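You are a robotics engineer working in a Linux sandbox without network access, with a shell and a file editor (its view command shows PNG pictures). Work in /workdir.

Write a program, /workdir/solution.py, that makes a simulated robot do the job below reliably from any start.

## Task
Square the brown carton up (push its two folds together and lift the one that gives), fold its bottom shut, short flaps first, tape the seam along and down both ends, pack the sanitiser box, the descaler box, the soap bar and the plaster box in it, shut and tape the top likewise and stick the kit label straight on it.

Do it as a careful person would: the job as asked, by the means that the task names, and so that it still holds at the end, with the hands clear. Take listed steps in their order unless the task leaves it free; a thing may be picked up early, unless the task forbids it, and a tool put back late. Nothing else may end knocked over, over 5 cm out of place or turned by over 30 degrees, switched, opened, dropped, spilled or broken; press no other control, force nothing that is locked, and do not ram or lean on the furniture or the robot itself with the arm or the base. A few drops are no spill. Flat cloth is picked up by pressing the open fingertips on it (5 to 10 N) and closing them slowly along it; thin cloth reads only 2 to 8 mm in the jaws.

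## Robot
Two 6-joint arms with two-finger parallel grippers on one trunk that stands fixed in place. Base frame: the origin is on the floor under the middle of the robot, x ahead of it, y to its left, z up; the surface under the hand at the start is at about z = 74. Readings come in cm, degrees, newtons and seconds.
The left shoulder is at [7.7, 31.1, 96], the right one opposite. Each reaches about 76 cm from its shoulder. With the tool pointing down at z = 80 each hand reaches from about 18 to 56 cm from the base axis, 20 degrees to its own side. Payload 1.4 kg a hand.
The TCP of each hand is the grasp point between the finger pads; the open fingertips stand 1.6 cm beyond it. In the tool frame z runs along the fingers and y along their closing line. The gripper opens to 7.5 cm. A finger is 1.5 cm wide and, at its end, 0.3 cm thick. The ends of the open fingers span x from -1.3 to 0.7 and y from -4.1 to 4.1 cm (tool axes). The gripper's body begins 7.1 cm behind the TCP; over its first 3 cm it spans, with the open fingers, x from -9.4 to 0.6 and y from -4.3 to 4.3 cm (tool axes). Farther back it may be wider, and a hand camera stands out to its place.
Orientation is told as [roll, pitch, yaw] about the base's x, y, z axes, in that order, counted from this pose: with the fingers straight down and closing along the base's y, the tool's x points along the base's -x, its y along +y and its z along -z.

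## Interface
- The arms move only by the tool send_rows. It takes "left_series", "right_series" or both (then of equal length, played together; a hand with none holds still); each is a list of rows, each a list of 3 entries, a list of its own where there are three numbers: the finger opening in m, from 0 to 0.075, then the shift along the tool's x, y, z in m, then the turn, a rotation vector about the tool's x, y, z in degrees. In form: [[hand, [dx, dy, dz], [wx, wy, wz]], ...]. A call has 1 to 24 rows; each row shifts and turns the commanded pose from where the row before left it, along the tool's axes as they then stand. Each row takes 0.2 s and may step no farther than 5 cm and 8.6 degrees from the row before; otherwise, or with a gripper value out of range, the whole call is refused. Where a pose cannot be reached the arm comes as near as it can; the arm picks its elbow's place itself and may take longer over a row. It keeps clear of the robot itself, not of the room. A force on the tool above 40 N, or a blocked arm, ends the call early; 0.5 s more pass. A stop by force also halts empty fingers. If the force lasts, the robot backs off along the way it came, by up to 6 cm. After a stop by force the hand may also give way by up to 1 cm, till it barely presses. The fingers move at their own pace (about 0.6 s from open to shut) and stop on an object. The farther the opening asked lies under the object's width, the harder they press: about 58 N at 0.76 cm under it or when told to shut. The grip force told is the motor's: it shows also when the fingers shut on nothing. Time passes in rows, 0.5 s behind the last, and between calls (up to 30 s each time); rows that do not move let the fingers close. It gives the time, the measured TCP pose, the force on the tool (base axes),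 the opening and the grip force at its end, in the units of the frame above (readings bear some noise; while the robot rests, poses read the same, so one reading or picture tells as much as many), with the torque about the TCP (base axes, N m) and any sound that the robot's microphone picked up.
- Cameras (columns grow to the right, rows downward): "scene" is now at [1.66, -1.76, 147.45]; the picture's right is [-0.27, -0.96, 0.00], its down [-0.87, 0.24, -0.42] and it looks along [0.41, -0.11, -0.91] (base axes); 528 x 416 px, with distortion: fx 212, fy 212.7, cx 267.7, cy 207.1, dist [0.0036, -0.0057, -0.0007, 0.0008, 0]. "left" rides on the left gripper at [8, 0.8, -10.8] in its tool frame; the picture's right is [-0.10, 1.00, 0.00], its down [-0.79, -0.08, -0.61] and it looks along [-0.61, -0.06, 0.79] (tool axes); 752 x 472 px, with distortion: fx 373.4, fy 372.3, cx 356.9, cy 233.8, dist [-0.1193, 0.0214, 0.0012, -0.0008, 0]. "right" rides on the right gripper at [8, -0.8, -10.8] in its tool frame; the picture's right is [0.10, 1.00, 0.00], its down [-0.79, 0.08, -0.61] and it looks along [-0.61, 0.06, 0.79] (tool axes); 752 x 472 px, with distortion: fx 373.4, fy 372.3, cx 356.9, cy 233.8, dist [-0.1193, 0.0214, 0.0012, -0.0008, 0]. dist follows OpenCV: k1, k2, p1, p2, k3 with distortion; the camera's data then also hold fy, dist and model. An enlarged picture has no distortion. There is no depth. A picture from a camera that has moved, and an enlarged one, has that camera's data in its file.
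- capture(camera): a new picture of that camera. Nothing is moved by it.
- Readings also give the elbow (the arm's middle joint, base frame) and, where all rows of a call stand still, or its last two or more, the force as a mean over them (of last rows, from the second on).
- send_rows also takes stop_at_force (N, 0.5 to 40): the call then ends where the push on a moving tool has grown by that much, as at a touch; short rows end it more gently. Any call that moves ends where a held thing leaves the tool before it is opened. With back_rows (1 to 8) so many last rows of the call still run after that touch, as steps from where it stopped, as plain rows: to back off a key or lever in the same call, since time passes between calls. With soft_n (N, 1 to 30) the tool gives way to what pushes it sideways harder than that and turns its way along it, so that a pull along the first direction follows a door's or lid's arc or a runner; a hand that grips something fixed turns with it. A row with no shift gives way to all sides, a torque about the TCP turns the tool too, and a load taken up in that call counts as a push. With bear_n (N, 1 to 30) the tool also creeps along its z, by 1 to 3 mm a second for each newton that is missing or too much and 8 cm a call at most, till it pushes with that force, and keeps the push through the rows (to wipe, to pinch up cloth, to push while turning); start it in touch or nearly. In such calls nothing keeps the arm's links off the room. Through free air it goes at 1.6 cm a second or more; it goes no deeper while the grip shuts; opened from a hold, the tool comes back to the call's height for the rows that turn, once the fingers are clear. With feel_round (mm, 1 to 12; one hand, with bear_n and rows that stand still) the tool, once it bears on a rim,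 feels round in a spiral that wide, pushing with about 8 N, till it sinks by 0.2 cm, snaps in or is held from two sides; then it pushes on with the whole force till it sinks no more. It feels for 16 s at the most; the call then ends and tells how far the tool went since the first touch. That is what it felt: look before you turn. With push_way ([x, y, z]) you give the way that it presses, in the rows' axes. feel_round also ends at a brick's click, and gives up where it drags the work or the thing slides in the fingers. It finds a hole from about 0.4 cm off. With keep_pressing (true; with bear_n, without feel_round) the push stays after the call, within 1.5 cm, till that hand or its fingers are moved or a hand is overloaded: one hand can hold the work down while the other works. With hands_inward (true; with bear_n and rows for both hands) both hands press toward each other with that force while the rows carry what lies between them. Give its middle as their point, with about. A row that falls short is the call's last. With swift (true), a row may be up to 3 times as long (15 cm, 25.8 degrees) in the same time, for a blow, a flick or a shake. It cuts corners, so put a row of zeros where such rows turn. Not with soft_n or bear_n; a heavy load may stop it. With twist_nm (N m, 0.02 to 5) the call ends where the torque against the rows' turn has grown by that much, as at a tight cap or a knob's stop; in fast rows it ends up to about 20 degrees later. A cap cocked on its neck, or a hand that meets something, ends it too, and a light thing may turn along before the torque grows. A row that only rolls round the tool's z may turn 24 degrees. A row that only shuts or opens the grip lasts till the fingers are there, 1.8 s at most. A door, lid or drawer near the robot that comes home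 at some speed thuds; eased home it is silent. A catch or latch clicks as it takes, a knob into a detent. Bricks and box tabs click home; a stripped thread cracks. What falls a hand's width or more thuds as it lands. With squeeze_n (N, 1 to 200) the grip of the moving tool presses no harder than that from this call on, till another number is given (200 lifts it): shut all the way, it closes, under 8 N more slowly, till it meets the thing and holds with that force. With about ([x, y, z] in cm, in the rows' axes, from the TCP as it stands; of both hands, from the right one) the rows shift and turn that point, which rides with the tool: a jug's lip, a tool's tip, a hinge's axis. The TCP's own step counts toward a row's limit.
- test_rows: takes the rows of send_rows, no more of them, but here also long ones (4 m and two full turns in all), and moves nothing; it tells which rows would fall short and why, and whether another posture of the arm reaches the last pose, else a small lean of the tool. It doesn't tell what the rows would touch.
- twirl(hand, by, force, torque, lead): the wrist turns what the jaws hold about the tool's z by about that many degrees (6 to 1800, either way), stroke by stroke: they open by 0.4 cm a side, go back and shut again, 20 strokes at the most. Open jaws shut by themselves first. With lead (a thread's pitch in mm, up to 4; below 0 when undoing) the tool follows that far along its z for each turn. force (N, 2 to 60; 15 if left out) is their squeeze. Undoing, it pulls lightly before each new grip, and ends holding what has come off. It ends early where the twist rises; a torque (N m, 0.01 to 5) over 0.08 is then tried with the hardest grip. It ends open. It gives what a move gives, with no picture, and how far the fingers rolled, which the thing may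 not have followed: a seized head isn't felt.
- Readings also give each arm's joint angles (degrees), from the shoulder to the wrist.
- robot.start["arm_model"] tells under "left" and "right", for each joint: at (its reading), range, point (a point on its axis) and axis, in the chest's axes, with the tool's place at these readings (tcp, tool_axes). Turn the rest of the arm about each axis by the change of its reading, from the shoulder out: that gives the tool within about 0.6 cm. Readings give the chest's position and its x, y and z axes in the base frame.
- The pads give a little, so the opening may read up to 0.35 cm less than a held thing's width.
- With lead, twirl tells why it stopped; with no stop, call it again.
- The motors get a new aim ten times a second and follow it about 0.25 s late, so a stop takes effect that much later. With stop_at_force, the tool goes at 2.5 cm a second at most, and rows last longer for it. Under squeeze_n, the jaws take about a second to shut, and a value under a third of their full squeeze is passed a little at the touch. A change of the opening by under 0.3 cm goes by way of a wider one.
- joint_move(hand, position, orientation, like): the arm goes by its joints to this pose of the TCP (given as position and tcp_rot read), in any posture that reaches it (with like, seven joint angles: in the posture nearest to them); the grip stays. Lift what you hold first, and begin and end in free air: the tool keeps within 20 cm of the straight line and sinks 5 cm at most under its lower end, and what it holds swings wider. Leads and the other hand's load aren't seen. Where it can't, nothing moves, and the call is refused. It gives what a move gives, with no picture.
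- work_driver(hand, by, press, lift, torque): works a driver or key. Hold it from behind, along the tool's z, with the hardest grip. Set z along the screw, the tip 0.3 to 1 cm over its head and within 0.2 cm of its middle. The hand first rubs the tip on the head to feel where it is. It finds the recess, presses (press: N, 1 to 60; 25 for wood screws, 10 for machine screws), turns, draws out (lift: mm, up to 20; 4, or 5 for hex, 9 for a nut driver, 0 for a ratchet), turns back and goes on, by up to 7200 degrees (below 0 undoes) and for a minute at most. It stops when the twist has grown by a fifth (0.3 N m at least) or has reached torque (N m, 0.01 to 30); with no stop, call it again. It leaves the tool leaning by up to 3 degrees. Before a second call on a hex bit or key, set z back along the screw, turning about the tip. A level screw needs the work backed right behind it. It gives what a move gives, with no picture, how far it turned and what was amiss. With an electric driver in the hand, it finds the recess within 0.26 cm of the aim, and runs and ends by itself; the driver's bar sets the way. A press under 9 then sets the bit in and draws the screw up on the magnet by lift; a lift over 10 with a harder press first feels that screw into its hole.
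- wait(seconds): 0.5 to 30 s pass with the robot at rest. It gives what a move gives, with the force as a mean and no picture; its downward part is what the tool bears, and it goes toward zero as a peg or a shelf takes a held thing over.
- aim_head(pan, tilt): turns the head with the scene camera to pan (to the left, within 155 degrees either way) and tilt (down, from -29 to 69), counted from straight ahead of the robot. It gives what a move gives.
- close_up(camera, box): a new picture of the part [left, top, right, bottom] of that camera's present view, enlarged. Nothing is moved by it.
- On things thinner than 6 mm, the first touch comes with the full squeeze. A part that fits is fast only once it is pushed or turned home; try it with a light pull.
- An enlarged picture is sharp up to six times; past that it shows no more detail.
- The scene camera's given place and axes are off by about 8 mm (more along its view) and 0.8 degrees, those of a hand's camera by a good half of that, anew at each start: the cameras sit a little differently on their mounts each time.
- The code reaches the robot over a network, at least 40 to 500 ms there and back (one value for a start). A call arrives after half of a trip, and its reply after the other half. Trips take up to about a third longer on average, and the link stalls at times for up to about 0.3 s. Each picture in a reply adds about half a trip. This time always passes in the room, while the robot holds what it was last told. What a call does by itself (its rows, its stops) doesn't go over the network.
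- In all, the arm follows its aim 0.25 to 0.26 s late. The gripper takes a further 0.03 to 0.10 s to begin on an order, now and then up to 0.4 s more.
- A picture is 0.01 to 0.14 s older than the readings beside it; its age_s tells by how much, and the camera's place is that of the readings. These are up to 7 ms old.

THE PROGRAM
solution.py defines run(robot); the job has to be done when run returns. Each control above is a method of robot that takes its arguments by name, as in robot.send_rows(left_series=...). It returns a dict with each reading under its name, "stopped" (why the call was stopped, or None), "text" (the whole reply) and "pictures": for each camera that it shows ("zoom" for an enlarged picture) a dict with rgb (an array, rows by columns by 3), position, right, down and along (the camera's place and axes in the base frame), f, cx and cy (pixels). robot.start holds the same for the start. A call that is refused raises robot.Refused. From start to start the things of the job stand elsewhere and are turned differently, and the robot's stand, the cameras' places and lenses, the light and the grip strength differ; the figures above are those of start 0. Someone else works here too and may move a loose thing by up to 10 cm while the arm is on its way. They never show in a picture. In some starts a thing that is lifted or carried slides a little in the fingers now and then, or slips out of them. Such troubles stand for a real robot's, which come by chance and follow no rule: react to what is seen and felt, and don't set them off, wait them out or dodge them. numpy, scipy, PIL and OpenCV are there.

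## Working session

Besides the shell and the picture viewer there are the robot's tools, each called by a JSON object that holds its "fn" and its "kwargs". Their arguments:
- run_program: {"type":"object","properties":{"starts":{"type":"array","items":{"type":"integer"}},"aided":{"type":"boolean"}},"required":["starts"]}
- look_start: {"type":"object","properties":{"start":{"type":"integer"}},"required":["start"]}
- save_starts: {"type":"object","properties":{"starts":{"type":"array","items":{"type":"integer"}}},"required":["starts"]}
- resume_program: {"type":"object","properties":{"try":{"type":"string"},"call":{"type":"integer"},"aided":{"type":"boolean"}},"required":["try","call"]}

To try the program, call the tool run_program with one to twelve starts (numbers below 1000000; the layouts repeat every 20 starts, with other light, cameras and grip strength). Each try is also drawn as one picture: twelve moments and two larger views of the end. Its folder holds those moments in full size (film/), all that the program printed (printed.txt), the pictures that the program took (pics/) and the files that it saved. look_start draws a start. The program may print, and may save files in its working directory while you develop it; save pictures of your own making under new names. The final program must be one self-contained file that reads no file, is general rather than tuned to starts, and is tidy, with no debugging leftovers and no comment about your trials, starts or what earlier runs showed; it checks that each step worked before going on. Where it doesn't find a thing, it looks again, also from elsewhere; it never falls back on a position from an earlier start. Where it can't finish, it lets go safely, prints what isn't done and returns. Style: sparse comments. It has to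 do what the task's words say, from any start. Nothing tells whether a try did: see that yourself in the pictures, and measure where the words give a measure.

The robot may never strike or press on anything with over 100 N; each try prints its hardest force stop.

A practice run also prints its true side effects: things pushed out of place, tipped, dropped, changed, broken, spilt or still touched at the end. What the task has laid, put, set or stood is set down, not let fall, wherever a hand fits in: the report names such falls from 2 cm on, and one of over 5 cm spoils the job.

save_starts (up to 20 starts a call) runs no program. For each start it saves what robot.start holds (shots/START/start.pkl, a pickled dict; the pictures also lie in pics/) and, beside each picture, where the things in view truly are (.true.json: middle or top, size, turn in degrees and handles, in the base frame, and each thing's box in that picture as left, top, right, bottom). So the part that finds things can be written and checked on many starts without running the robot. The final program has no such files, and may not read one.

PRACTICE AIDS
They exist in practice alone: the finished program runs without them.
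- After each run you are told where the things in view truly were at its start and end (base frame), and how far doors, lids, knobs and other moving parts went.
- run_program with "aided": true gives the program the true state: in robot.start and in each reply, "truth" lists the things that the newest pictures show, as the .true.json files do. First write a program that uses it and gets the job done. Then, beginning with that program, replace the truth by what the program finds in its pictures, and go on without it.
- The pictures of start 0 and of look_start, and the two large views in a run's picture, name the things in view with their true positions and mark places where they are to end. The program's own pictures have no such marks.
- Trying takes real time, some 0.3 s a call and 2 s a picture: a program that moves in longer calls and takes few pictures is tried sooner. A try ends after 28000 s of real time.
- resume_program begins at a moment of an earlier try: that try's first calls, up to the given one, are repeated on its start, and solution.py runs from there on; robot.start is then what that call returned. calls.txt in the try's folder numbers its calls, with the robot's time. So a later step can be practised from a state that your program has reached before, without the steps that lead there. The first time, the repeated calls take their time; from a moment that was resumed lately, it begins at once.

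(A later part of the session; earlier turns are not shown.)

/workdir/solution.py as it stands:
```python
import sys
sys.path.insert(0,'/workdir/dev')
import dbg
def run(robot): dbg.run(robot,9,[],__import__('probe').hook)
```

View /workdir/runs/093_start2/film.png

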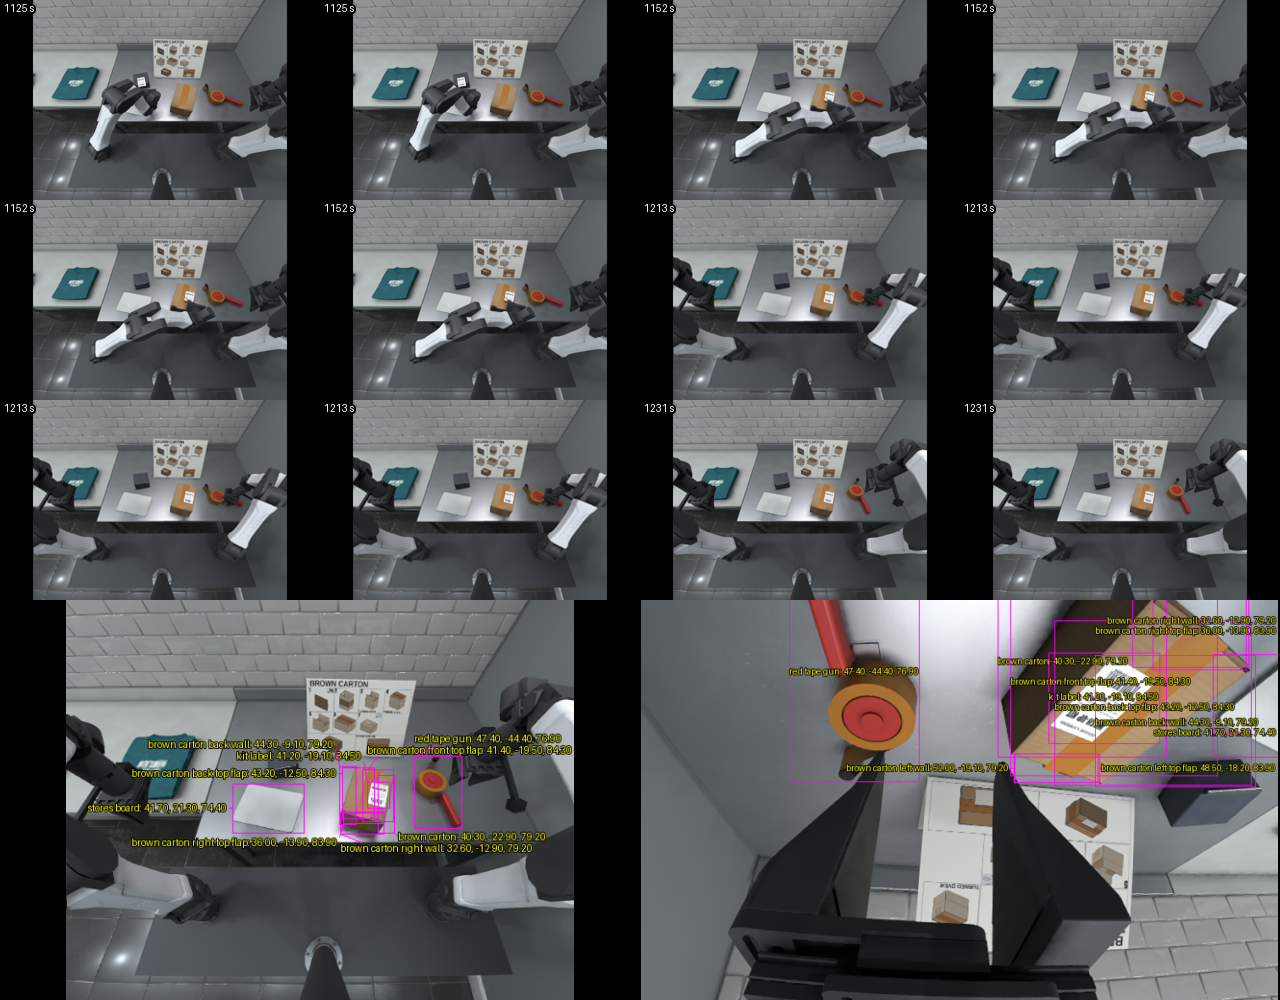

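```bash
cd /workdir; wc -l src/*.py; cat tools/go.sh; cat tools/dryall.sh
```

```text
   149 src/a_kin.py
   205 src/b_motion.py
   133 src/c_room.py
   151 src/d_sight.py
   337 src/e_things.py
   225 src/f_watch.py
   277 src/g_tube.py
   353 src/h_flaps.py
   213 src/i_tape.py
   200 src/j_pack.py
    30 src/k_job.py
  2273 total
#!/bin/bash
# go.sh last "verbose steps": write the dev runner as solution.py
cat > /workdir/solution.py <<E
import sys
sys.path.insert(0,'/workdir/dev')
import dbg
def run(robot): dbg.run(robot,${1:-99},'$2'.split(),__import__('hook').hook)
E
#!/bin/bash
cd /workdir; python tools/dry.py 0 1 2 3 4 5 6 7 8 9 > /tmp/o1 2>&1 & python tools/dry.py 10 11 12 13 14 15 16 17 18 19 > /tmp/o2 2>&1; wait; cat /tmp/o1 /tmp/o2
```

```bash
cd /workdir; cat src/j_pack.py src/k_job.py
```

```text
# ---------------------------------------------------------------- packing and labelling

def on_good(good, shift, slant, up=0.0, grip=None):
    return Way(good(shift, 0, good.floor + good.size[2] - 0.2 + up), lean(good.u, slant, -good.u), grip=grip)


class Packer(Taper):
    """Packs the goods two by two, and sticks the label on."""

    SLOTS = {'sanitiser box': (2.2, 1), 'descaler box': (2.6, -1), 'soap bar': (-5.9, -1), 'plaster box': (-6.1, 1)}

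    def packing_grasp(self, good):
        """Each box is held at the end that will be nearer to the carton's middle."""
        return (1.5 - good.size[0] / 2, 10) if self.SLOTS[good.name][0] > 0 else (good.size[0] / 2 - 1.7, 6)

    def good_ease(self, name, good, *grasp):
        return self.ease(name, [on_good(good, *grasp, up, 7) for up in (0, 7)], ('table', 'arm', good.name))

    def ends(self, good):
        return [Good(good.name, good.o, good.yaw + turn, good.floor) for turn in (0, 180)]

    def take_good(self, name, good, *grasp):
        hand = self.hands[name]
        self.travel(name, on_good(good, *grasp, 7, 7))
        self.confirm(good.name, lambda view: find_good(view, good.name, good.floor), good, vec(9, 9, 0))
        self.go(name, on_good(good, *grasp, 3), step=2)
        self.settle(name)
        self.go(name, on_good(good, *grasp), step=1)
        self.settle(name)
        self.set_grip(name, 0, squeeze_n=20)
        self.go(name, on_good(good, *grasp), hold=2)
        if abs(hand.opening - good.size[1] + 0.1) > 0.5:
            raise Trouble(f'the {good.name} is not in the jaws')
        way = on_good(good, *grasp)
        self.loads[name] = np.array([np.r_[(good.middle + a * good.u - way.p) @ way.R, 2.6] for a in (-2, 2)])
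        del self.things[good.name]
        self.rescue = lambda: self.put_good(name, good, *grasp)
        self.go(name, on_good(good, *grasp, 7), step=2)

    def put_good(self, name, good, *grasp):
        if self.hands[name].opening > 3:
            self.travel(name, on_good(good, *grasp, 7))
            self.go(name, on_good(good, *grasp, 2), step=2)
            self.settle(name)
            self.go(name, on_good(good, *grasp, -0.2), step=1, hold=1)
            self.set_grip(name, 7)
            self.go(name, on_good(good, *grasp, 7))
        self.rescue, self.loads[name] = None, self.loads[name][:0]
        self.keep_good(good)
        self.park(name)

    def packable(self, good):
        return max(self.good_ease(RIGHT, end, *self.packing_grasp(end)) for end in self.ends(good))

    def plan_relay(self, good):
        """How a hand best sets a box down nearer to where the right one can take it for packing."""
        def free(place):
            outline = place.outline((-4.5, 4.5), (-4.2, 4.2), 0.5)
            return min(self.room(outline, (good.name,)), self.inside(outline), 3)
        table = [Good(good.name, (x, y), yaw, 0) for x in range(22, 48, 3) for y in range(-46, 12, 3)
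                 for yaw in range(-60, 91, 30)]
        places = [(min(4 * gap, self.packable(place)), place) for place in table for gap in [free(place)] if gap > 0.5]
        places += [(self.packable(place), place) for old in self.board if self.gap(old.middle) > 4
                   for place in [Good(good.name, old.o, old.yaw, BOARD)]]
        # A place from which a second move is needed is worth little, and the more the nearer it is to the right hand.
        places = sorted(((min(worth, 9) - 0.04 * norm(place.o - good.o) if worth > 2 else
                          2 - 0.1 * norm(place.o - self.right.arm.base), place) for worth, place in places),
                        key=lambda pair: -pair[0])
        best = (-np.inf, None)
        for name in HANDS:
            grasps = [(min(9, self.good_ease(name, end, 0, slant)) - 0.04 * abs(slant), end, slant)
                      for slant in range(-40, 41, 10) for end in self.ends(good)]
            for taking, end, slant in sorted(grasps, key=lambda grasp: -grasp[0])[:3]:
                for worth, place in places:
                    if taking < 0 or min(taking, worth) <= best[0]:
                        break
                    for turned in self.ends(place):
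                        putting = self.good_ease(name, turned, 0, slant)
                        if putting > 1 and min(taking, worth, putting) > best[0]:
                            best = (min(taking, worth, putting), (name, end, turned, slant))
        return best

    def bring_near(self, name):
        """Moves a box, and first another one that is in its way, until the right hand can pack it."""
        def distance_of(good):
            return norm(good.o - self.right.arm.base)
        for _ in range(5):
            good = self.see_good(name, self.goods[name].floor)
            ease = self.packable(good)
            worth, relay = self.plan_relay(good) if ease < 4 else (ease, None)
            if ease > 1 and worth < ease + 2:
                return good
            if not relay or worth < 0 and distance_of(relay[2]) > distance_of(good) - 3:
                others = [other for other in self.goods.values() if other.name in self.things and other.floor]
                nearest = min(others, key=distance_of, default=good)
                relay = self.plan_relay(self.see_good(nearest.name, nearest.floor))[1]
            if not relay:
                break
            hand, end, place, slant = relay
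            self.take_good(hand, end, 0, slant)
            self.put_good(hand, place, 0, slant)
        raise Trouble(f'the {name} cannot be brought in reach')

    def packed(self, name):
        """Whether a box shows in the carton."""
        carton = self.carton
        view = self.look(carton.middle, vec(13, 13, 5))
        mouth = view.cover([cuboid(carton(0, 0, carton.rim), carton.R, vec(9.7, 6.7, 0))])
        return any(area > 6 for area, _ in view.blobs(view.tint(GOODS[name][0]) * mouth, TABLE + 3, 2.6))

    def pack(self, name):
        carton = self.see_standing()
        if name not in self.things and self.packed(name):
            return
        good = self.bring_near(name)
        shift, slant = self.packing_grasp(good)
        good = max(self.ends(good), key=lambda end: self.good_ease(RIGHT, end, shift, slant))
        a, row = self.SLOTS[name]
        entry = min(a, -2.5 - shift)

        def inside(a, aside, up):
            box = Good(name, carton(a, 3.1 * row * aside), carton.yaw, 0.8 + 0.4 * aside + up)
            way, tilt = on_good(box, shift, slant), rot((13 if a > 0 else 12) * row * aside * carton.u)
            return Way(box.middle + tilt @ (way.p - box.middle), tilt @ way.R)
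        self.take_good(RIGHT, good, shift, slant)
        self.travel(RIGHT, inside(entry, 0, 20))
        self.confirm_carton()
        self.move(right=inside(entry, 0, 17), step=2)
        self.settle(RIGHT)
        self.move(right=[inside(entry, 0, 7), inside(entry, 1, 4.3)], step=1)
        self.settle(RIGHT)
        self.move(right=[inside(entry, 1, 1), inside(a, 1, 1)], step=1, hold=1)
        self.move(right=inside(a, 1, -0.3), step=0.7, hold=1)
        self.rescue, self.loads[RIGHT] = None, self.loads[RIGHT][:0]
        self.set_grip(RIGHT, good.size[1] + 1.2)
        self.move(right=[inside(a, 1, 4.3), inside(entry, 0, 7)], step=1)
        self.move(right=inside(entry, 0, 19), step=2)
        self.park()
        self.see_carton()
        if not self.packed(name):
            raise Trouble(f'the {name} does not show in the carton')

    def stick_label(self):
        """The left hand lays the label beside the seam, and the right one presses it on."""
        carton = self.see_standing()
        feeder, row = self.see_label(), -3.6

        def pinch(place, a, b, z, pitch, side, grip=None):
            return tip(place(a, b, z), frame(place.u * cos(pitch) - Z * sin(pitch), side * place.v), grip=grip)
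        pitch, side = self.choose(LEFT, list(itertools.product((20, 26, 32, 40), (1, -1))), lambda option: [
            pinch(feeder, -9, 0, LABEL_HEIGHT, *option, 3), pinch(feeder, -3.2, 0, LABEL_HEIGHT, *option),
            pinch(carton, -3.2, row, carton.top + 1, option[0] + 8, option[1])], ('feeder', 'carton', 'arm'))
        self.travel(LEFT, pinch(feeder, -9, 0, LABEL_HEIGHT, pitch, side, 3), hold=1)
        self.settle(LEFT)
        self.move(left=pinch(feeder, -3.2, 0, LABEL_HEIGHT, pitch, side), step=1)
        self.settle(LEFT)
        self.set_grip(LEFT, 0, squeeze_n=200)
        self.move(left=[pinch(feeder, a, 0, LABEL_HEIGHT + z, pitch, side)
                        for a, z in ((-3.4, 1), (-4, 2.5), (-5, 4.5), (-7, 7.5))], step=0.7)

        def laying(a, z):
            return pinch(carton, a, row, carton.top + z, pitch + 8, side)

        def arc(angle):
            return laying(4.5 - 7.7 * cos(angle), 7.7 * sin(angle))
        self.travel(LEFT, laying(-3.2, 8.4))
        self.settle(LEFT)
        self.confirm_carton()
        self.move(left=raised(arc(35), 1.5), step=1.5)
        self.settle(LEFT)
        self.move(left=[arc(angle) for angle in (35, 25, 15, 7)], step=0.5, hold=1)

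        def finger(R, a, b, z, force=0.0):
            return tip(carton(a, row + b, carton.top + z), R, -force * Z, 0)

        def dab(a, b):
            self.move(right=[finger(R, a, b, 1.5), finger(R, a, b, 0), finger(R, a, b, 0, 5.5)], step=1, hold=2)

        def lift(by):
            self.move(right=[Way(self.right.goal.p), Way(self.right.goal.p + by * Z)], step=1.5)
        R = self.choose(RIGHT, [frame(k * carton.v + j * carton.u - Z, x) for k in (0.3, 0.6, 1) for j in (-0.3, 0, 0.3)
                                for x in (-carton.u, carton.u, -carton.v)],
                        lambda R: [finger(R, a, 0, z) for a in (3, 0) for z in (0, 4)], ('carton',))
        self.travel(RIGHT, finger(R, 2.5, 0, 4))
        self.settle(RIGHT)
        dab(2.5, 0)
        lift(1.5)
        dab(0, 0)
        self.set_grip(LEFT, 0.8)
        self.move(left=laying(-6, 1.2), step=0.5, hold=1)
        self.move(left=laying(-12, 5), step=1)
        self.park(LEFT)
        for spot in (-2, 0), (-3.7, 2), (-3.7, -2), (0, -2), (3.7, -2), (3.7, 2), (0, 2):
            lift(1.5)
            dab(*spot)
        lift(5)
        self.park()
        self.see_carton()


# ---------------------------------------------------------------- the job

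def plan(job):
    """The parts of the job in their order, each with its steps."""
    shut = [(job.start_near_flap,), (job.shut_short_flaps,), (job.bend_long_flap, LEFT), (job.bend_long_flap, RIGHT)]
    return ([('find the things', [(job.survey,), (job.choose_spot,)]),
             ('square the carton up', [(job.crack,), (job.open_up,), (job.stand,), (job.true_up,)]),
             ('fold the bottom shut', shut), ('tape the bottom', [(job.tape,)]),
             ('turn the carton over', [(job.turn_over,), (job.splay,)])]
            + [(f'pack the {name}', [(job.pack, name)]) for name in GOODS]
            + [('fold the top shut', shut), ('tape the top', [(job.tape,)]),
               ('stick the label on', [(job.stick_label,)]), ('put the tape gun back', [(job.return_gun,)])])


def run(robot):
    job = Packer(robot)
    parts = plan(job)
    try:
        while parts:
            for step in parts[0][1]:
                job.insist(*step)
            del parts[0]
        print('The carton is packed, taped and labelled.')
    except Trouble as trouble:
        with contextlib.suppress(Trouble):
            job.insist(job.return_gun, tries=1)
            del parts[-1]
        print(f"Stopped: {trouble}. Not done: {', '.join(words for words, _ in parts)}.")
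```

```bash
cd /workdir; cat src/a_kin.py src/b_motion.py src/c_room.py
```

```text
import contextlib
import itertools
from collections import namedtuple

import cv2
import numpy as np
from scipy import ndimage, optimize
from scipy.spatial import distance
from scipy.spatial.transform import Rotation

LEFT, RIGHT = HANDS = ('left', 'right')
OTHER = {LEFT: RIGHT, RIGHT: LEFT}
X, Y, Z = np.eye(3)
ZERO = np.zeros(3)
DOWN = np.diag([-1.0, 1.0, -1.0])


class Trouble(Exception):
    """A step did not work."""


def vec(*values):
    return np.array(values, float)


def unit(v):
    return np.asarray(v, float) / np.linalg.norm(v)


def norm(v):
    return float(np.linalg.norm(v))


def wrap(angle, period=360.0):
    return (angle + period / 2) % period - period / 2


def sin(angle):
    return np.sin(np.radians(angle))


def cos(angle):
    return np.cos(np.radians(angle))


def bearing(v):
    return float(np.degrees(np.arctan2(v[1], v[0])))


def rot(rotvec):
    return cv2.Rodrigues(np.radians(np.asarray(rotvec, float)))[0]


def rotvec(R):
    return Rotation.from_matrix(R).as_rotvec(degrees=True)


def Rx(angle):
    return rot(angle * X)


def Ry(angle):
    return rot(angle * Y)


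def Rz(angle):
    return rot(angle * Z)


def frame(z, x):
    z = unit(z)
    x = unit(x - z * np.dot(x, z))
    return np.column_stack([x, np.cross(z, x), z])


# ---------------------------------------------------------------- arms

class Arm:
    """Kinematics and compliance of one arm (cm, degrees, newtons).

    The joints lie off their motors' readings by offsets, which leave the TCP where it is read in the home posture."""

    LOW = vec(-148, -88, 2, -88, 2, -118)
    HIGH = vec(173, 118, 175, 88, 178, 118)
    HOME = vec(0, 30, 100, 50, 90, 0)
    UPPER, FORE, LINK, BEND = 26.4, 25.23, 7.4, 13.76
    TIP = vec(4.45, 0, 16.63)
    STIFFNESS = np.radians(vec(8000, 8000, 8000, 1000, 1000, 1000))
    FRICTION = vec(0.28, 0.48, 0.65, 0.77, 0.75, 0.76)
    LOAD_FRICTION = vec(0, 0.43, 0.2, 0.62, 0.85, 0) / 30

    def __init__(self, name, offsets=np.zeros(6)):
        self.side = 1 if name == RIGHT else -1
        self.base = vec(6, -30 * self.side, 96)
        self.offsets = offsets
        self.base = self.base + self.pose(self.HOME)[0] - self.pose(self.HOME + offsets)[0]

    def chain(self, q):
        """Shoulder, elbow, two wrist joints, TCP and the tool's axes."""
        out = vec(cos(q[0]), self.side * sin(q[0]), 0)
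        points = [self.base + 2 * out]
        pitch = q[1] + q[2] + q[3]
        for length, angle in (self.UPPER, q[1]), (self.FORE, q[1] + q[2] - self.BEND), (self.LINK, pitch):
            points.append(points[-1] + length * (out * sin(angle) + Z * cos(angle)))
        R = Rz(self.side * q[0]) @ Ry(pitch - 180) @ Rx(self.side * (90 - q[4])) @ Rz(-self.side * q[5]) @ DOWN
        return points + [points[-1] + R @ self.TIP], R

    def pose(self, q):
        points, R = self.chain(q)
        return points[-1], R

    def solve(self, p, R):
        """Joint angles for a pose and the room left to the limits (below 0: out of reach)."""
        wrist = p - R @ self.TIP - self.base
        azimuth = bearing(wrist)
        M = Rz(-azimuth) @ R @ DOWN
        pitch = (np.degrees(np.arctan2(M[0, 2], M[2, 2])) + 240) % 360 - 60
        lean = -np.degrees(np.arcsin(np.clip(M[1, 2], -1, 1)))
        roll = np.degrees(np.arctan2(M[1, 0], M[1, 1]))
        r = np.hypot(*wrist[:2]) - 2 - self.LINK * sin(pitch)
        h = wrist[2] - self.LINK * cos(pitch)
        span = np.hypot(r, h)
        a, b = self.UPPER, self.FORE
        elbow = np.degrees(np.arccos(np.clip((span ** 2 - a * a - b * b) / (2 * a * b), -1, 1)))
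        shoulder = np.degrees(np.arctan2(r, h) - np.arctan2(b * sin(elbow), a + b * cos(elbow)))
        elbow += self.BEND
        q = vec(self.side * azimuth, shoulder, elbow, pitch - shoulder - elbow, 90 - self.side * lean, -self.side * roll)
        motors = q - self.offsets
        return q, min((motors - self.LOW).min(), (self.HIGH - motors).min(), 4 * (a + b - span - 0.5))

    def jacobian(self, q):
        (_, *points), R = self.chain(q)
        out = vec(cos(q[0]), self.side * sin(q[0]), 0)
        across = np.cross(Z, out)
        pitch = q[1] + q[2] + q[3]
        lean = self.side * (out * cos(pitch) - Z * sin(pitch))
        axes = [self.side * Z, across, across, across, lean, self.side * R[:, 2]]
        pivots = [self.base, self.base + 2 * out, points[0], points[1], points[2], points[2]]
        return np.array([np.r_[np.cross(a, points[-1] - o), a] for a, o in zip(axes, pivots)]).T

    def deflection(self, q, load):
        """How far the joints' aims must lead for the tool to exert this force and torque."""
        return self.jacobian(q).T @ load / self.STIFFNESS

    def friction(self, q):
        return self.FRICTION + self.LOAD_FRICTION * abs(self.jacobian(q)[2])

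    def load(self, q, deflection):
        return np.linalg.lstsq(self.jacobian(q).T, deflection * self.STIFFNESS, rcond=1e-4)[0]


Way = namedtuple('Way', 'p R force torque grip', defaults=(None, ZERO, ZERO, None))


def tip(point, R, force=ZERO, grip=None):
    """The way that has the fingertips at a point, pressing with a force."""
    reach = 1.4 * R[:, 2]
    return Way(point - reach, R, force, np.cross(reach, force), grip)


def lean(toward, angle, x):
    """Tool axes that point down, the fingertips ahead toward one side by this angle."""
    return frame(unit(toward) * sin(angle) - Z * cos(angle), x)


def raised(way, by):
    return way._replace(p=way.p + by * Z)


class Hand:
    """What one hand was last told: the pose it should have and the command that leads it there."""

    MOST_LEAD = 10.6

    def __init__(self, name, reading):
        self.name = name
        self.arm = self.motors = Arm(name)
        self.grip = float(np.clip(reading[name + '_opening'], 0, 7.5))
        self.most_lead = self.MOST_LEAD
        self.read(reading)
        self.rest()
        self.adrift = True

    def read(self, reading):
        self.joints = reading[self.name + '_joint angles']
        self.told = (vec(*reading[self.name + '_position']),
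                     Rotation.from_euler('xyz', reading[self.name + '_tcp_rot'], degrees=True).as_matrix() @ DOWN)
        self.q = self.motors.solve(*self.told)[0] + self.arm.offsets
        self.p, self.R = self.arm.pose(self.q)
        self.force = vec(*reading[self.name + '_force'])
        self.opening = reading[self.name + '_opening']

    @property
    def fingertip(self):
        return self.p + 1.4 * self.R[:, 2]

    def rest(self):
        self.goal = Way(self.p, self.R, grip=self.grip)
        self.command = self.told
        self.lead = np.zeros(6)

    def swing(self, *ways):
        """Ways that lead through the given ones by even turns of the joints."""
        out, last = [], self.goal
        for way in ways:
            way = self.complete(way, last)
            a, b = (self.arm.solve(w.p, w.R)[0] for w in (last, way))
            count = 1 + int(abs(b - a).max() / 10)
            for k in range(1, count):
                p, R = self.arm.pose(a + (b - a) * k / count)
                out.append(between(last, way, k / count)._replace(p=p, R=R))
            out.append(way)
            last = way
        return out

    def complete(self, way, before):
        return Way(np.asarray(way.p, float), before.R if way.R is None else way.R, np.asarray(way.force, float),
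                   np.asarray(way.torque, float), before.grip if way.grip is None else way.grip)

    def commands(self, ways):
        """Commanded poses for these ways, with the joints' give and friction allowed for."""
        arm, lead, out = self.arm, self.lead, []
        last = arm.solve(self.goal.p, self.goal.R)[0]
        for way in ways:
            q, room = arm.solve(way.p, way.R)
            if room < (-2 if way is ways[-1] else -20):
                raise Trouble(f'the {self.name} hand cannot reach {way.p.round()}')
            friction = arm.friction(q)
            lead = np.clip(lead + 3 * (q - last), np.minimum(lead, -friction), np.maximum(lead, friction))
            give = lead + arm.deflection(q, np.r_[way.force, way.torque])
            aim = q + give * min(1, self.most_lead / (norm(arm.pose(q + give)[0] - way.p) + 1e-6))
            aim = np.clip(aim - arm.offsets, arm.LOW + 0.5, arm.HIGH - 0.5)
            aim[2] = max(aim[2], arm.BEND + 8)
            out.append((way, self.motors.pose(aim), lead))
            last = q
        return out


def between(a, b, t):
    return Way(a.p + t * (b.p - a.p), a.R @ rot(t * rotvec(a.R.T @ b.R)), a.force + t * (b.force - a.force),
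               a.torque + t * (b.torque - a.torque), b.grip)


class Body:
    """The robot with both hands."""

    def __init__(self, robot):
        self.robot = robot
        self.hands = {name: Hand(name, robot.start) for name in HANDS}
        self.left, self.right = self.hands[LEFT], self.hands[RIGHT]
        self.reply = robot.start
        self.sounds = ''

    def call(self, control, **arguments):
        try:
            self.reply = getattr(self.robot, control)(**arguments)
        except self.robot.Refused as refusal:
            raise Trouble(f'{control} was refused: {refusal}') from None
        self.sounds += ''.join(line for line in self.reply['text'].splitlines() if line.startswith('heard'))
        for hand in self.hands.values():
            if hand.name + '_position' in self.reply:
                hand.read(self.reply)
        return self.reply

    def move(self, step=3.0, hold=0, **tracks):
        """Leads the hands named through their ways, in step with each other."""
        options = {key: tracks.pop(key) for key in list(tracks) if key not in HANDS}
        tracks = {name: [ways] if isinstance(ways, Way) else list(ways) for name, ways in tracks.items()}
        dense = {name: [] for name in tracks}
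        last = {name: self.hands[name].goal for name in tracks}
        for i in range(max(map(len, tracks.values()))):
            goal = {name: self.hands[name].complete(ways[min(i, len(ways) - 1)], last[name])
                    for name, ways in tracks.items()}
            count = 1 + int(max(max(norm(goal[n].p - last[n].p), norm(rotvec(last[n].R.T @ goal[n].R)) / 2,
                                    norm(goal[n].force - last[n].force) / 2) for n in tracks) / step)
            for name in tracks:
                dense[name] += [between(last[name], goal[name], (k + 1) / count) for k in range(count)]
                self.hands[name].grip = goal[name].grip
            last = goal
        goals = {name: last.get(name, hand.goal) for name, hand in self.hands.items()}
        if self.play({name: self.hands[name].commands(ways + ways[-1:] * hold) for name, ways in dense.items()}, **options):
            return
        stop = self.reply['stopped']
        hand = self.left if LEFT in stop else self.right
        goal = goals[hand.name]
        if 'blocked' not in stop or norm(goal.force) < 7 or norm(goal.p - hand.p) > 2.5 or hand.most_lead < 5:
            raise Trouble(f'a move was stopped: {stop}')
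        # A hand that presses too hard counts as blocked, and both hands go slack: press again, more lightly.
        hand.most_lead *= 0.86
        self.move(step=1.5, **goals)

    def play(self, plans, **options):
        """Sends the commands as rows, and tells whether all of them were played."""
        rows = {name: [] for name in plans}
        pose = {name: self.hands[name].command for name in plans}
        for entries in zip(*plans.values()):
            steps = {name: (entry[1][0] - pose[name][0], rotvec(pose[name][1].T @ entry[1][1]))
                     for name, entry in zip(plans, entries)}
            parts = 1 + int(max(max(norm(shift) / 4.9, norm(turn) / 8.4) for shift, turn in steps.values()))
            for name, (way, _, lead) in zip(plans, entries):
                shift, turn = steps[name][0] / parts, steps[name][1] / parts
                for _ in range(parts):
                    p, R = pose[name]
                    pose[name] = (p + shift, R @ rot(turn))
                    rows[name].append(([way.grip / 100, (R.T @ shift / 100).tolist(), turn.tolist()],
                                       way, pose[name], lead))
        while any(rows.values()):
            batch = {name: entries[:24] for name, entries in rows.items()}
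            rows = {name: entries[24:] for name, entries in rows.items()}
            reply = self.call('send_rows', **{name + '_series': [e[0] for e in entries]
                                              for name, entries in batch.items()}, **options)
            for name, entries in batch.items():
                hand = self.hands[name]
                _, hand.goal, hand.command, hand.lead = entries[-1]
            if reply['stopped']:
                for hand in self.hands.values():
                    hand.rest()
                    hand.adrift = True
                return False
        return True

    def align(self, name):
        """A stop leaves the command only roughly known; a move by the joints, in free air, sets it anew."""
        hand = self.hands[name]
        if hand.adrift:
            p, R = hand.command
            angles = Rotation.from_matrix(R @ DOWN).as_euler('xyz', degrees=True)
            self.call('joint_move', hand=name, position=p.tolist(), orientation=angles.tolist(), like=hand.joints)
            hand.adrift = False

    def touch(self, name, way, force=6):
        """Goes toward a way until the hand meets something, and tells whether it did."""
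        try:
            self.move(step=0.3, stop_at_force=force, **{name: way})
        except Trouble:
            if not self.reply.get('stopped'):
                raise
        return bool(self.reply['stopped'])

    def settle(self, *names, within=0.2, tries=2):
        """In free air: takes out what friction has left between the hands and their goals."""
        for _ in range(tries):
            off = [hand for hand in map(self.hands.get, names) if norm(hand.p - hand.goal.p) > within]
            if not off:
                break
            for hand in off:
                error, friction = hand.arm.solve(hand.goal.p, hand.goal.R)[0] - hand.q, hand.arm.friction(hand.q)
                pull = hand.lead + error
                enough = np.sign(error) * np.clip(abs(pull), 0.85 * friction, 2.5)
                hand.lead = np.where(abs(error) > np.where(pull * error > 0, 0.1, 0.25) * friction, enough, hand.lead)
            self.move(hold=1, **{hand.name: hand.goal._replace(grip=None) for hand in off})

    def set_grip(self, name, opening, **options):
        self.move(hold=3, **{name: self.hands[name].goal._replace(grip=opening)}, **options)


# ---------------------------------------------------------------- room

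TABLE = 74.0
Block = namedtuple('Block', 'centre R half')


class Place:
    """A frame on the table: u ahead along its yaw, v to the left of that."""

    def __init__(self, origin, yaw):
        self.o = vec(origin[0], origin[1], TABLE)
        self.yaw = float(yaw)
        self.R = Rz(yaw)
        self.u, self.v = self.R[:, 0], self.R[:, 1]

    def __call__(self, a, b, z=0.0):
        return self.o + a * self.u + b * self.v + z * Z

    def local(self, p):
        return (np.asarray(p, float) - self.o) @ self.R

    def outline(self, a, b, z=0.5):
        """Points round the rectangle that spans these two ranges."""
        corners = [self(a[i], b[j], z) for i, j in ((0, 0), (0, 1), (1, 1), (1, 0), (0, 0))]
        return np.vstack([np.linspace(p, q, 9) for p, q in zip(corners, corners[1:])])

    def toward(self, other, t):
        return Place(self.o + t * (other.o - self.o), self.yaw + t * wrap(other.yaw - self.yaw))

    def block(self, a, b, z):
        """The block that spans these three ranges."""
        low, high = np.array([a, b, z], float).T
        return Block(self(*(low + high) / 2), self.R, (high - low) / 2)


def gaps(balls, blocks):
    """How far each block is from the nearest ball (x, y, z, radius)."""
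    centres, axes, halves = (np.array(part) for part in zip(*blocks))
    out = abs((balls[None, :, :3] - centres[:, None]) @ axes) - halves[:, None]
    return (np.linalg.norm(np.maximum(out, 0), axis=2) + np.minimum(out.max(axis=2), 0) - balls[:, 3]).min(axis=1)


def prefer(options, cost_of, ease_of, enough=5):
    """The option with the most ease, which counts up to what is enough, for its cost."""
    best = (-np.inf, None)
    for option in sorted(options, key=cost_of):
        if enough - cost_of(option) > best[0]:
            best = max(best, (min(enough, ease_of(option)) - cost_of(option), option), key=lambda pair: pair[0])
    return best[1]


class Mover(Body):
    """The robot among the things that it knows of."""

    FINGER = np.array([(x, r, z, r) for z, r, back in ((1.1, 0.35, -0.6), (-0.8, 0.45, -2.4), (-2.6, 0.7, -4.2),
                                                       (-4.4, 0.95, -6.2), (-6.2, 1.2, -9.8))
                       for x in np.linspace(0.6 - r, back + r, 2 + int(-back / 3))])
    PALM = np.array([(x, y, -8.2, 1.9) for x in (-8.3, -4.6, -1) for y in (-3, 0, 3)]
                    + [(-4.6, 0, -12.5, 3.3), (1, 0, -12.6, 0.9), (4.5, 0, -12.6, 0.9), (8.2, 0, -12.3, 2)])
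    DETOURS = [vec(*lift, 0, 0, 0) for lift in ((0, -12, 0), (0, -25, 5), (-20, -12, 0), (-35, -25, 10), (0, -30, 25))]

    def __init__(self, robot):
        super().__init__(robot)
        self.things = {'table': [Block(vec(60, 0, TABLE - 20), np.eye(3), vec(60, 150, 20))],
                       'stand': [Block(vec(0, 0, 86), np.eye(3), vec(14.3, 60, 3.5)),
                                 Block(vec(0, 0, 120), np.eye(3), vec(4, 4, 40))]}
        self.loads = {name: np.zeros((0, 4)) for name in HANDS}

    def blocks(self, skip=()):
        return [block for key, blocks in self.things.items() if key not in skip for block in blocks]

    def gap(self, points, skip=()):
        """How near these points come to a thing that is on or by the table."""
        points = np.reshape(points, (-1, 3))
        return gaps(np.c_[points, np.zeros(len(points))], self.blocks(('table', *skip))).min()

    def balls(self, name, q, grip):
        (_, elbow, bend, wrist, p), R = self.hands[name].arm.chain(q)
        finger = self.FINGER + vec(0, grip / 2, 0, 0)
        hand = np.vstack([finger, finger * vec(1, -1, 1, 1), self.PALM, self.loads[name]])
        hand[:, :3] = p + hand[:, :3] @ R.T
        motor = wrist + 4.5 * np.cross(unit(wrist - bend), Rz(self.hands[name].arm.side * q[0]) @ Y)
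        arm = [np.r_[wrist, 4.5], np.r_[motor, 4], np.r_[bend, 5]]
        arm += [np.r_[bend + t * (elbow - bend), 4.2] for t in (0.25, 0.5, 0.75, 1)]
        return np.vstack([hand, arm])

    def clearance(self, name, qs, grip, skip=(), beside=None):
        """The gaps from an arm in these postures to each block and to the other arm, where that stands or will."""
        balls = np.vstack([self.balls(name, q, grip) for q in qs])
        found = gaps(balls, self.blocks(skip))
        if 'arm' in skip:
            return found
        other = self.hands[OTHER[name]]
        way = other.complete(beside or other.goal, other.goal)
        theirs = self.balls(other.name, other.arm.solve(way.p, way.R)[0], way.grip)
        return np.r_[found, (distance.cdist(balls[:, :3], theirs[:, :3]) - balls[:, 3:] - theirs[:, 3]).min() - 2]

    def ease(self, name, ways, skip=(), beside=None):
        """How freely a hand can take these ways: its joints' room in degrees, or five for each cm of gap."""
        hand = self.hands[name]
        qs, rooms = zip(*[hand.arm.solve(way.p, way.R) for way in ways])
        if min(rooms) < -5:
            return min(rooms) - 50
        return min(14, *rooms, 5 * self.clearance(name, qs, max(way.grip or 0 for way in ways), skip, beside).min())

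    def choose(self, name, options, ways_of, skip=(), beside=None):
        return max(options, key=lambda option: self.ease(name, ways_of(option), skip, beside))

    def route(self, name, way, skip=()):
        """Ways from where the hand is to this one, round whatever is between."""
        hand = self.hands[name]
        arm, way = hand.arm, hand.complete(way, hand.goal)
        first, last = (arm.solve(w.p, w.R)[0] for w in (hand.goal, way))
        grip = max(way.grip, hand.opening)
        wanted = np.minimum(3.5, self.clearance(name, [first, last], grip, skip)) - 0.3

        def detours(q):
            p, R = arm.pose(q)
            lifts = [lifted for lifted, room in (arm.solve(p + by * Z, R) for by in (7, 15)) if room > 1]
            return [[]] + [[via] for via in lifts + [np.clip(q + d, arm.LOW + 4, arm.HIGH - 4) for d in self.DETOURS]]
        paths = [[first, *a, *b, last] for a in detours(first) for b in detours(last)]
        best = (-np.inf, None)
        for path in sorted(paths, key=lambda path: abs(np.diff(path, axis=0))[:, :3].sum()):
            qs = [q for a, b in zip(path, path[1:]) for q in np.linspace(a, b, 2 + int(abs(b - a).max() / 3))]
            best = max(best, ((self.clearance(name, qs, grip, skip) - wanted).min(), path), key=lambda pair: pair[0])
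            if best[0] >= 0:
                break
        return hand.swing(*[Way(*arm.pose(q), way.force, way.torque, way.grip) for q in best[1][1:-1]], way)

    def travel(self, name, way, skip=(), **options):
        self.move(**{name: self.route(name, way, skip)}, **options)
```

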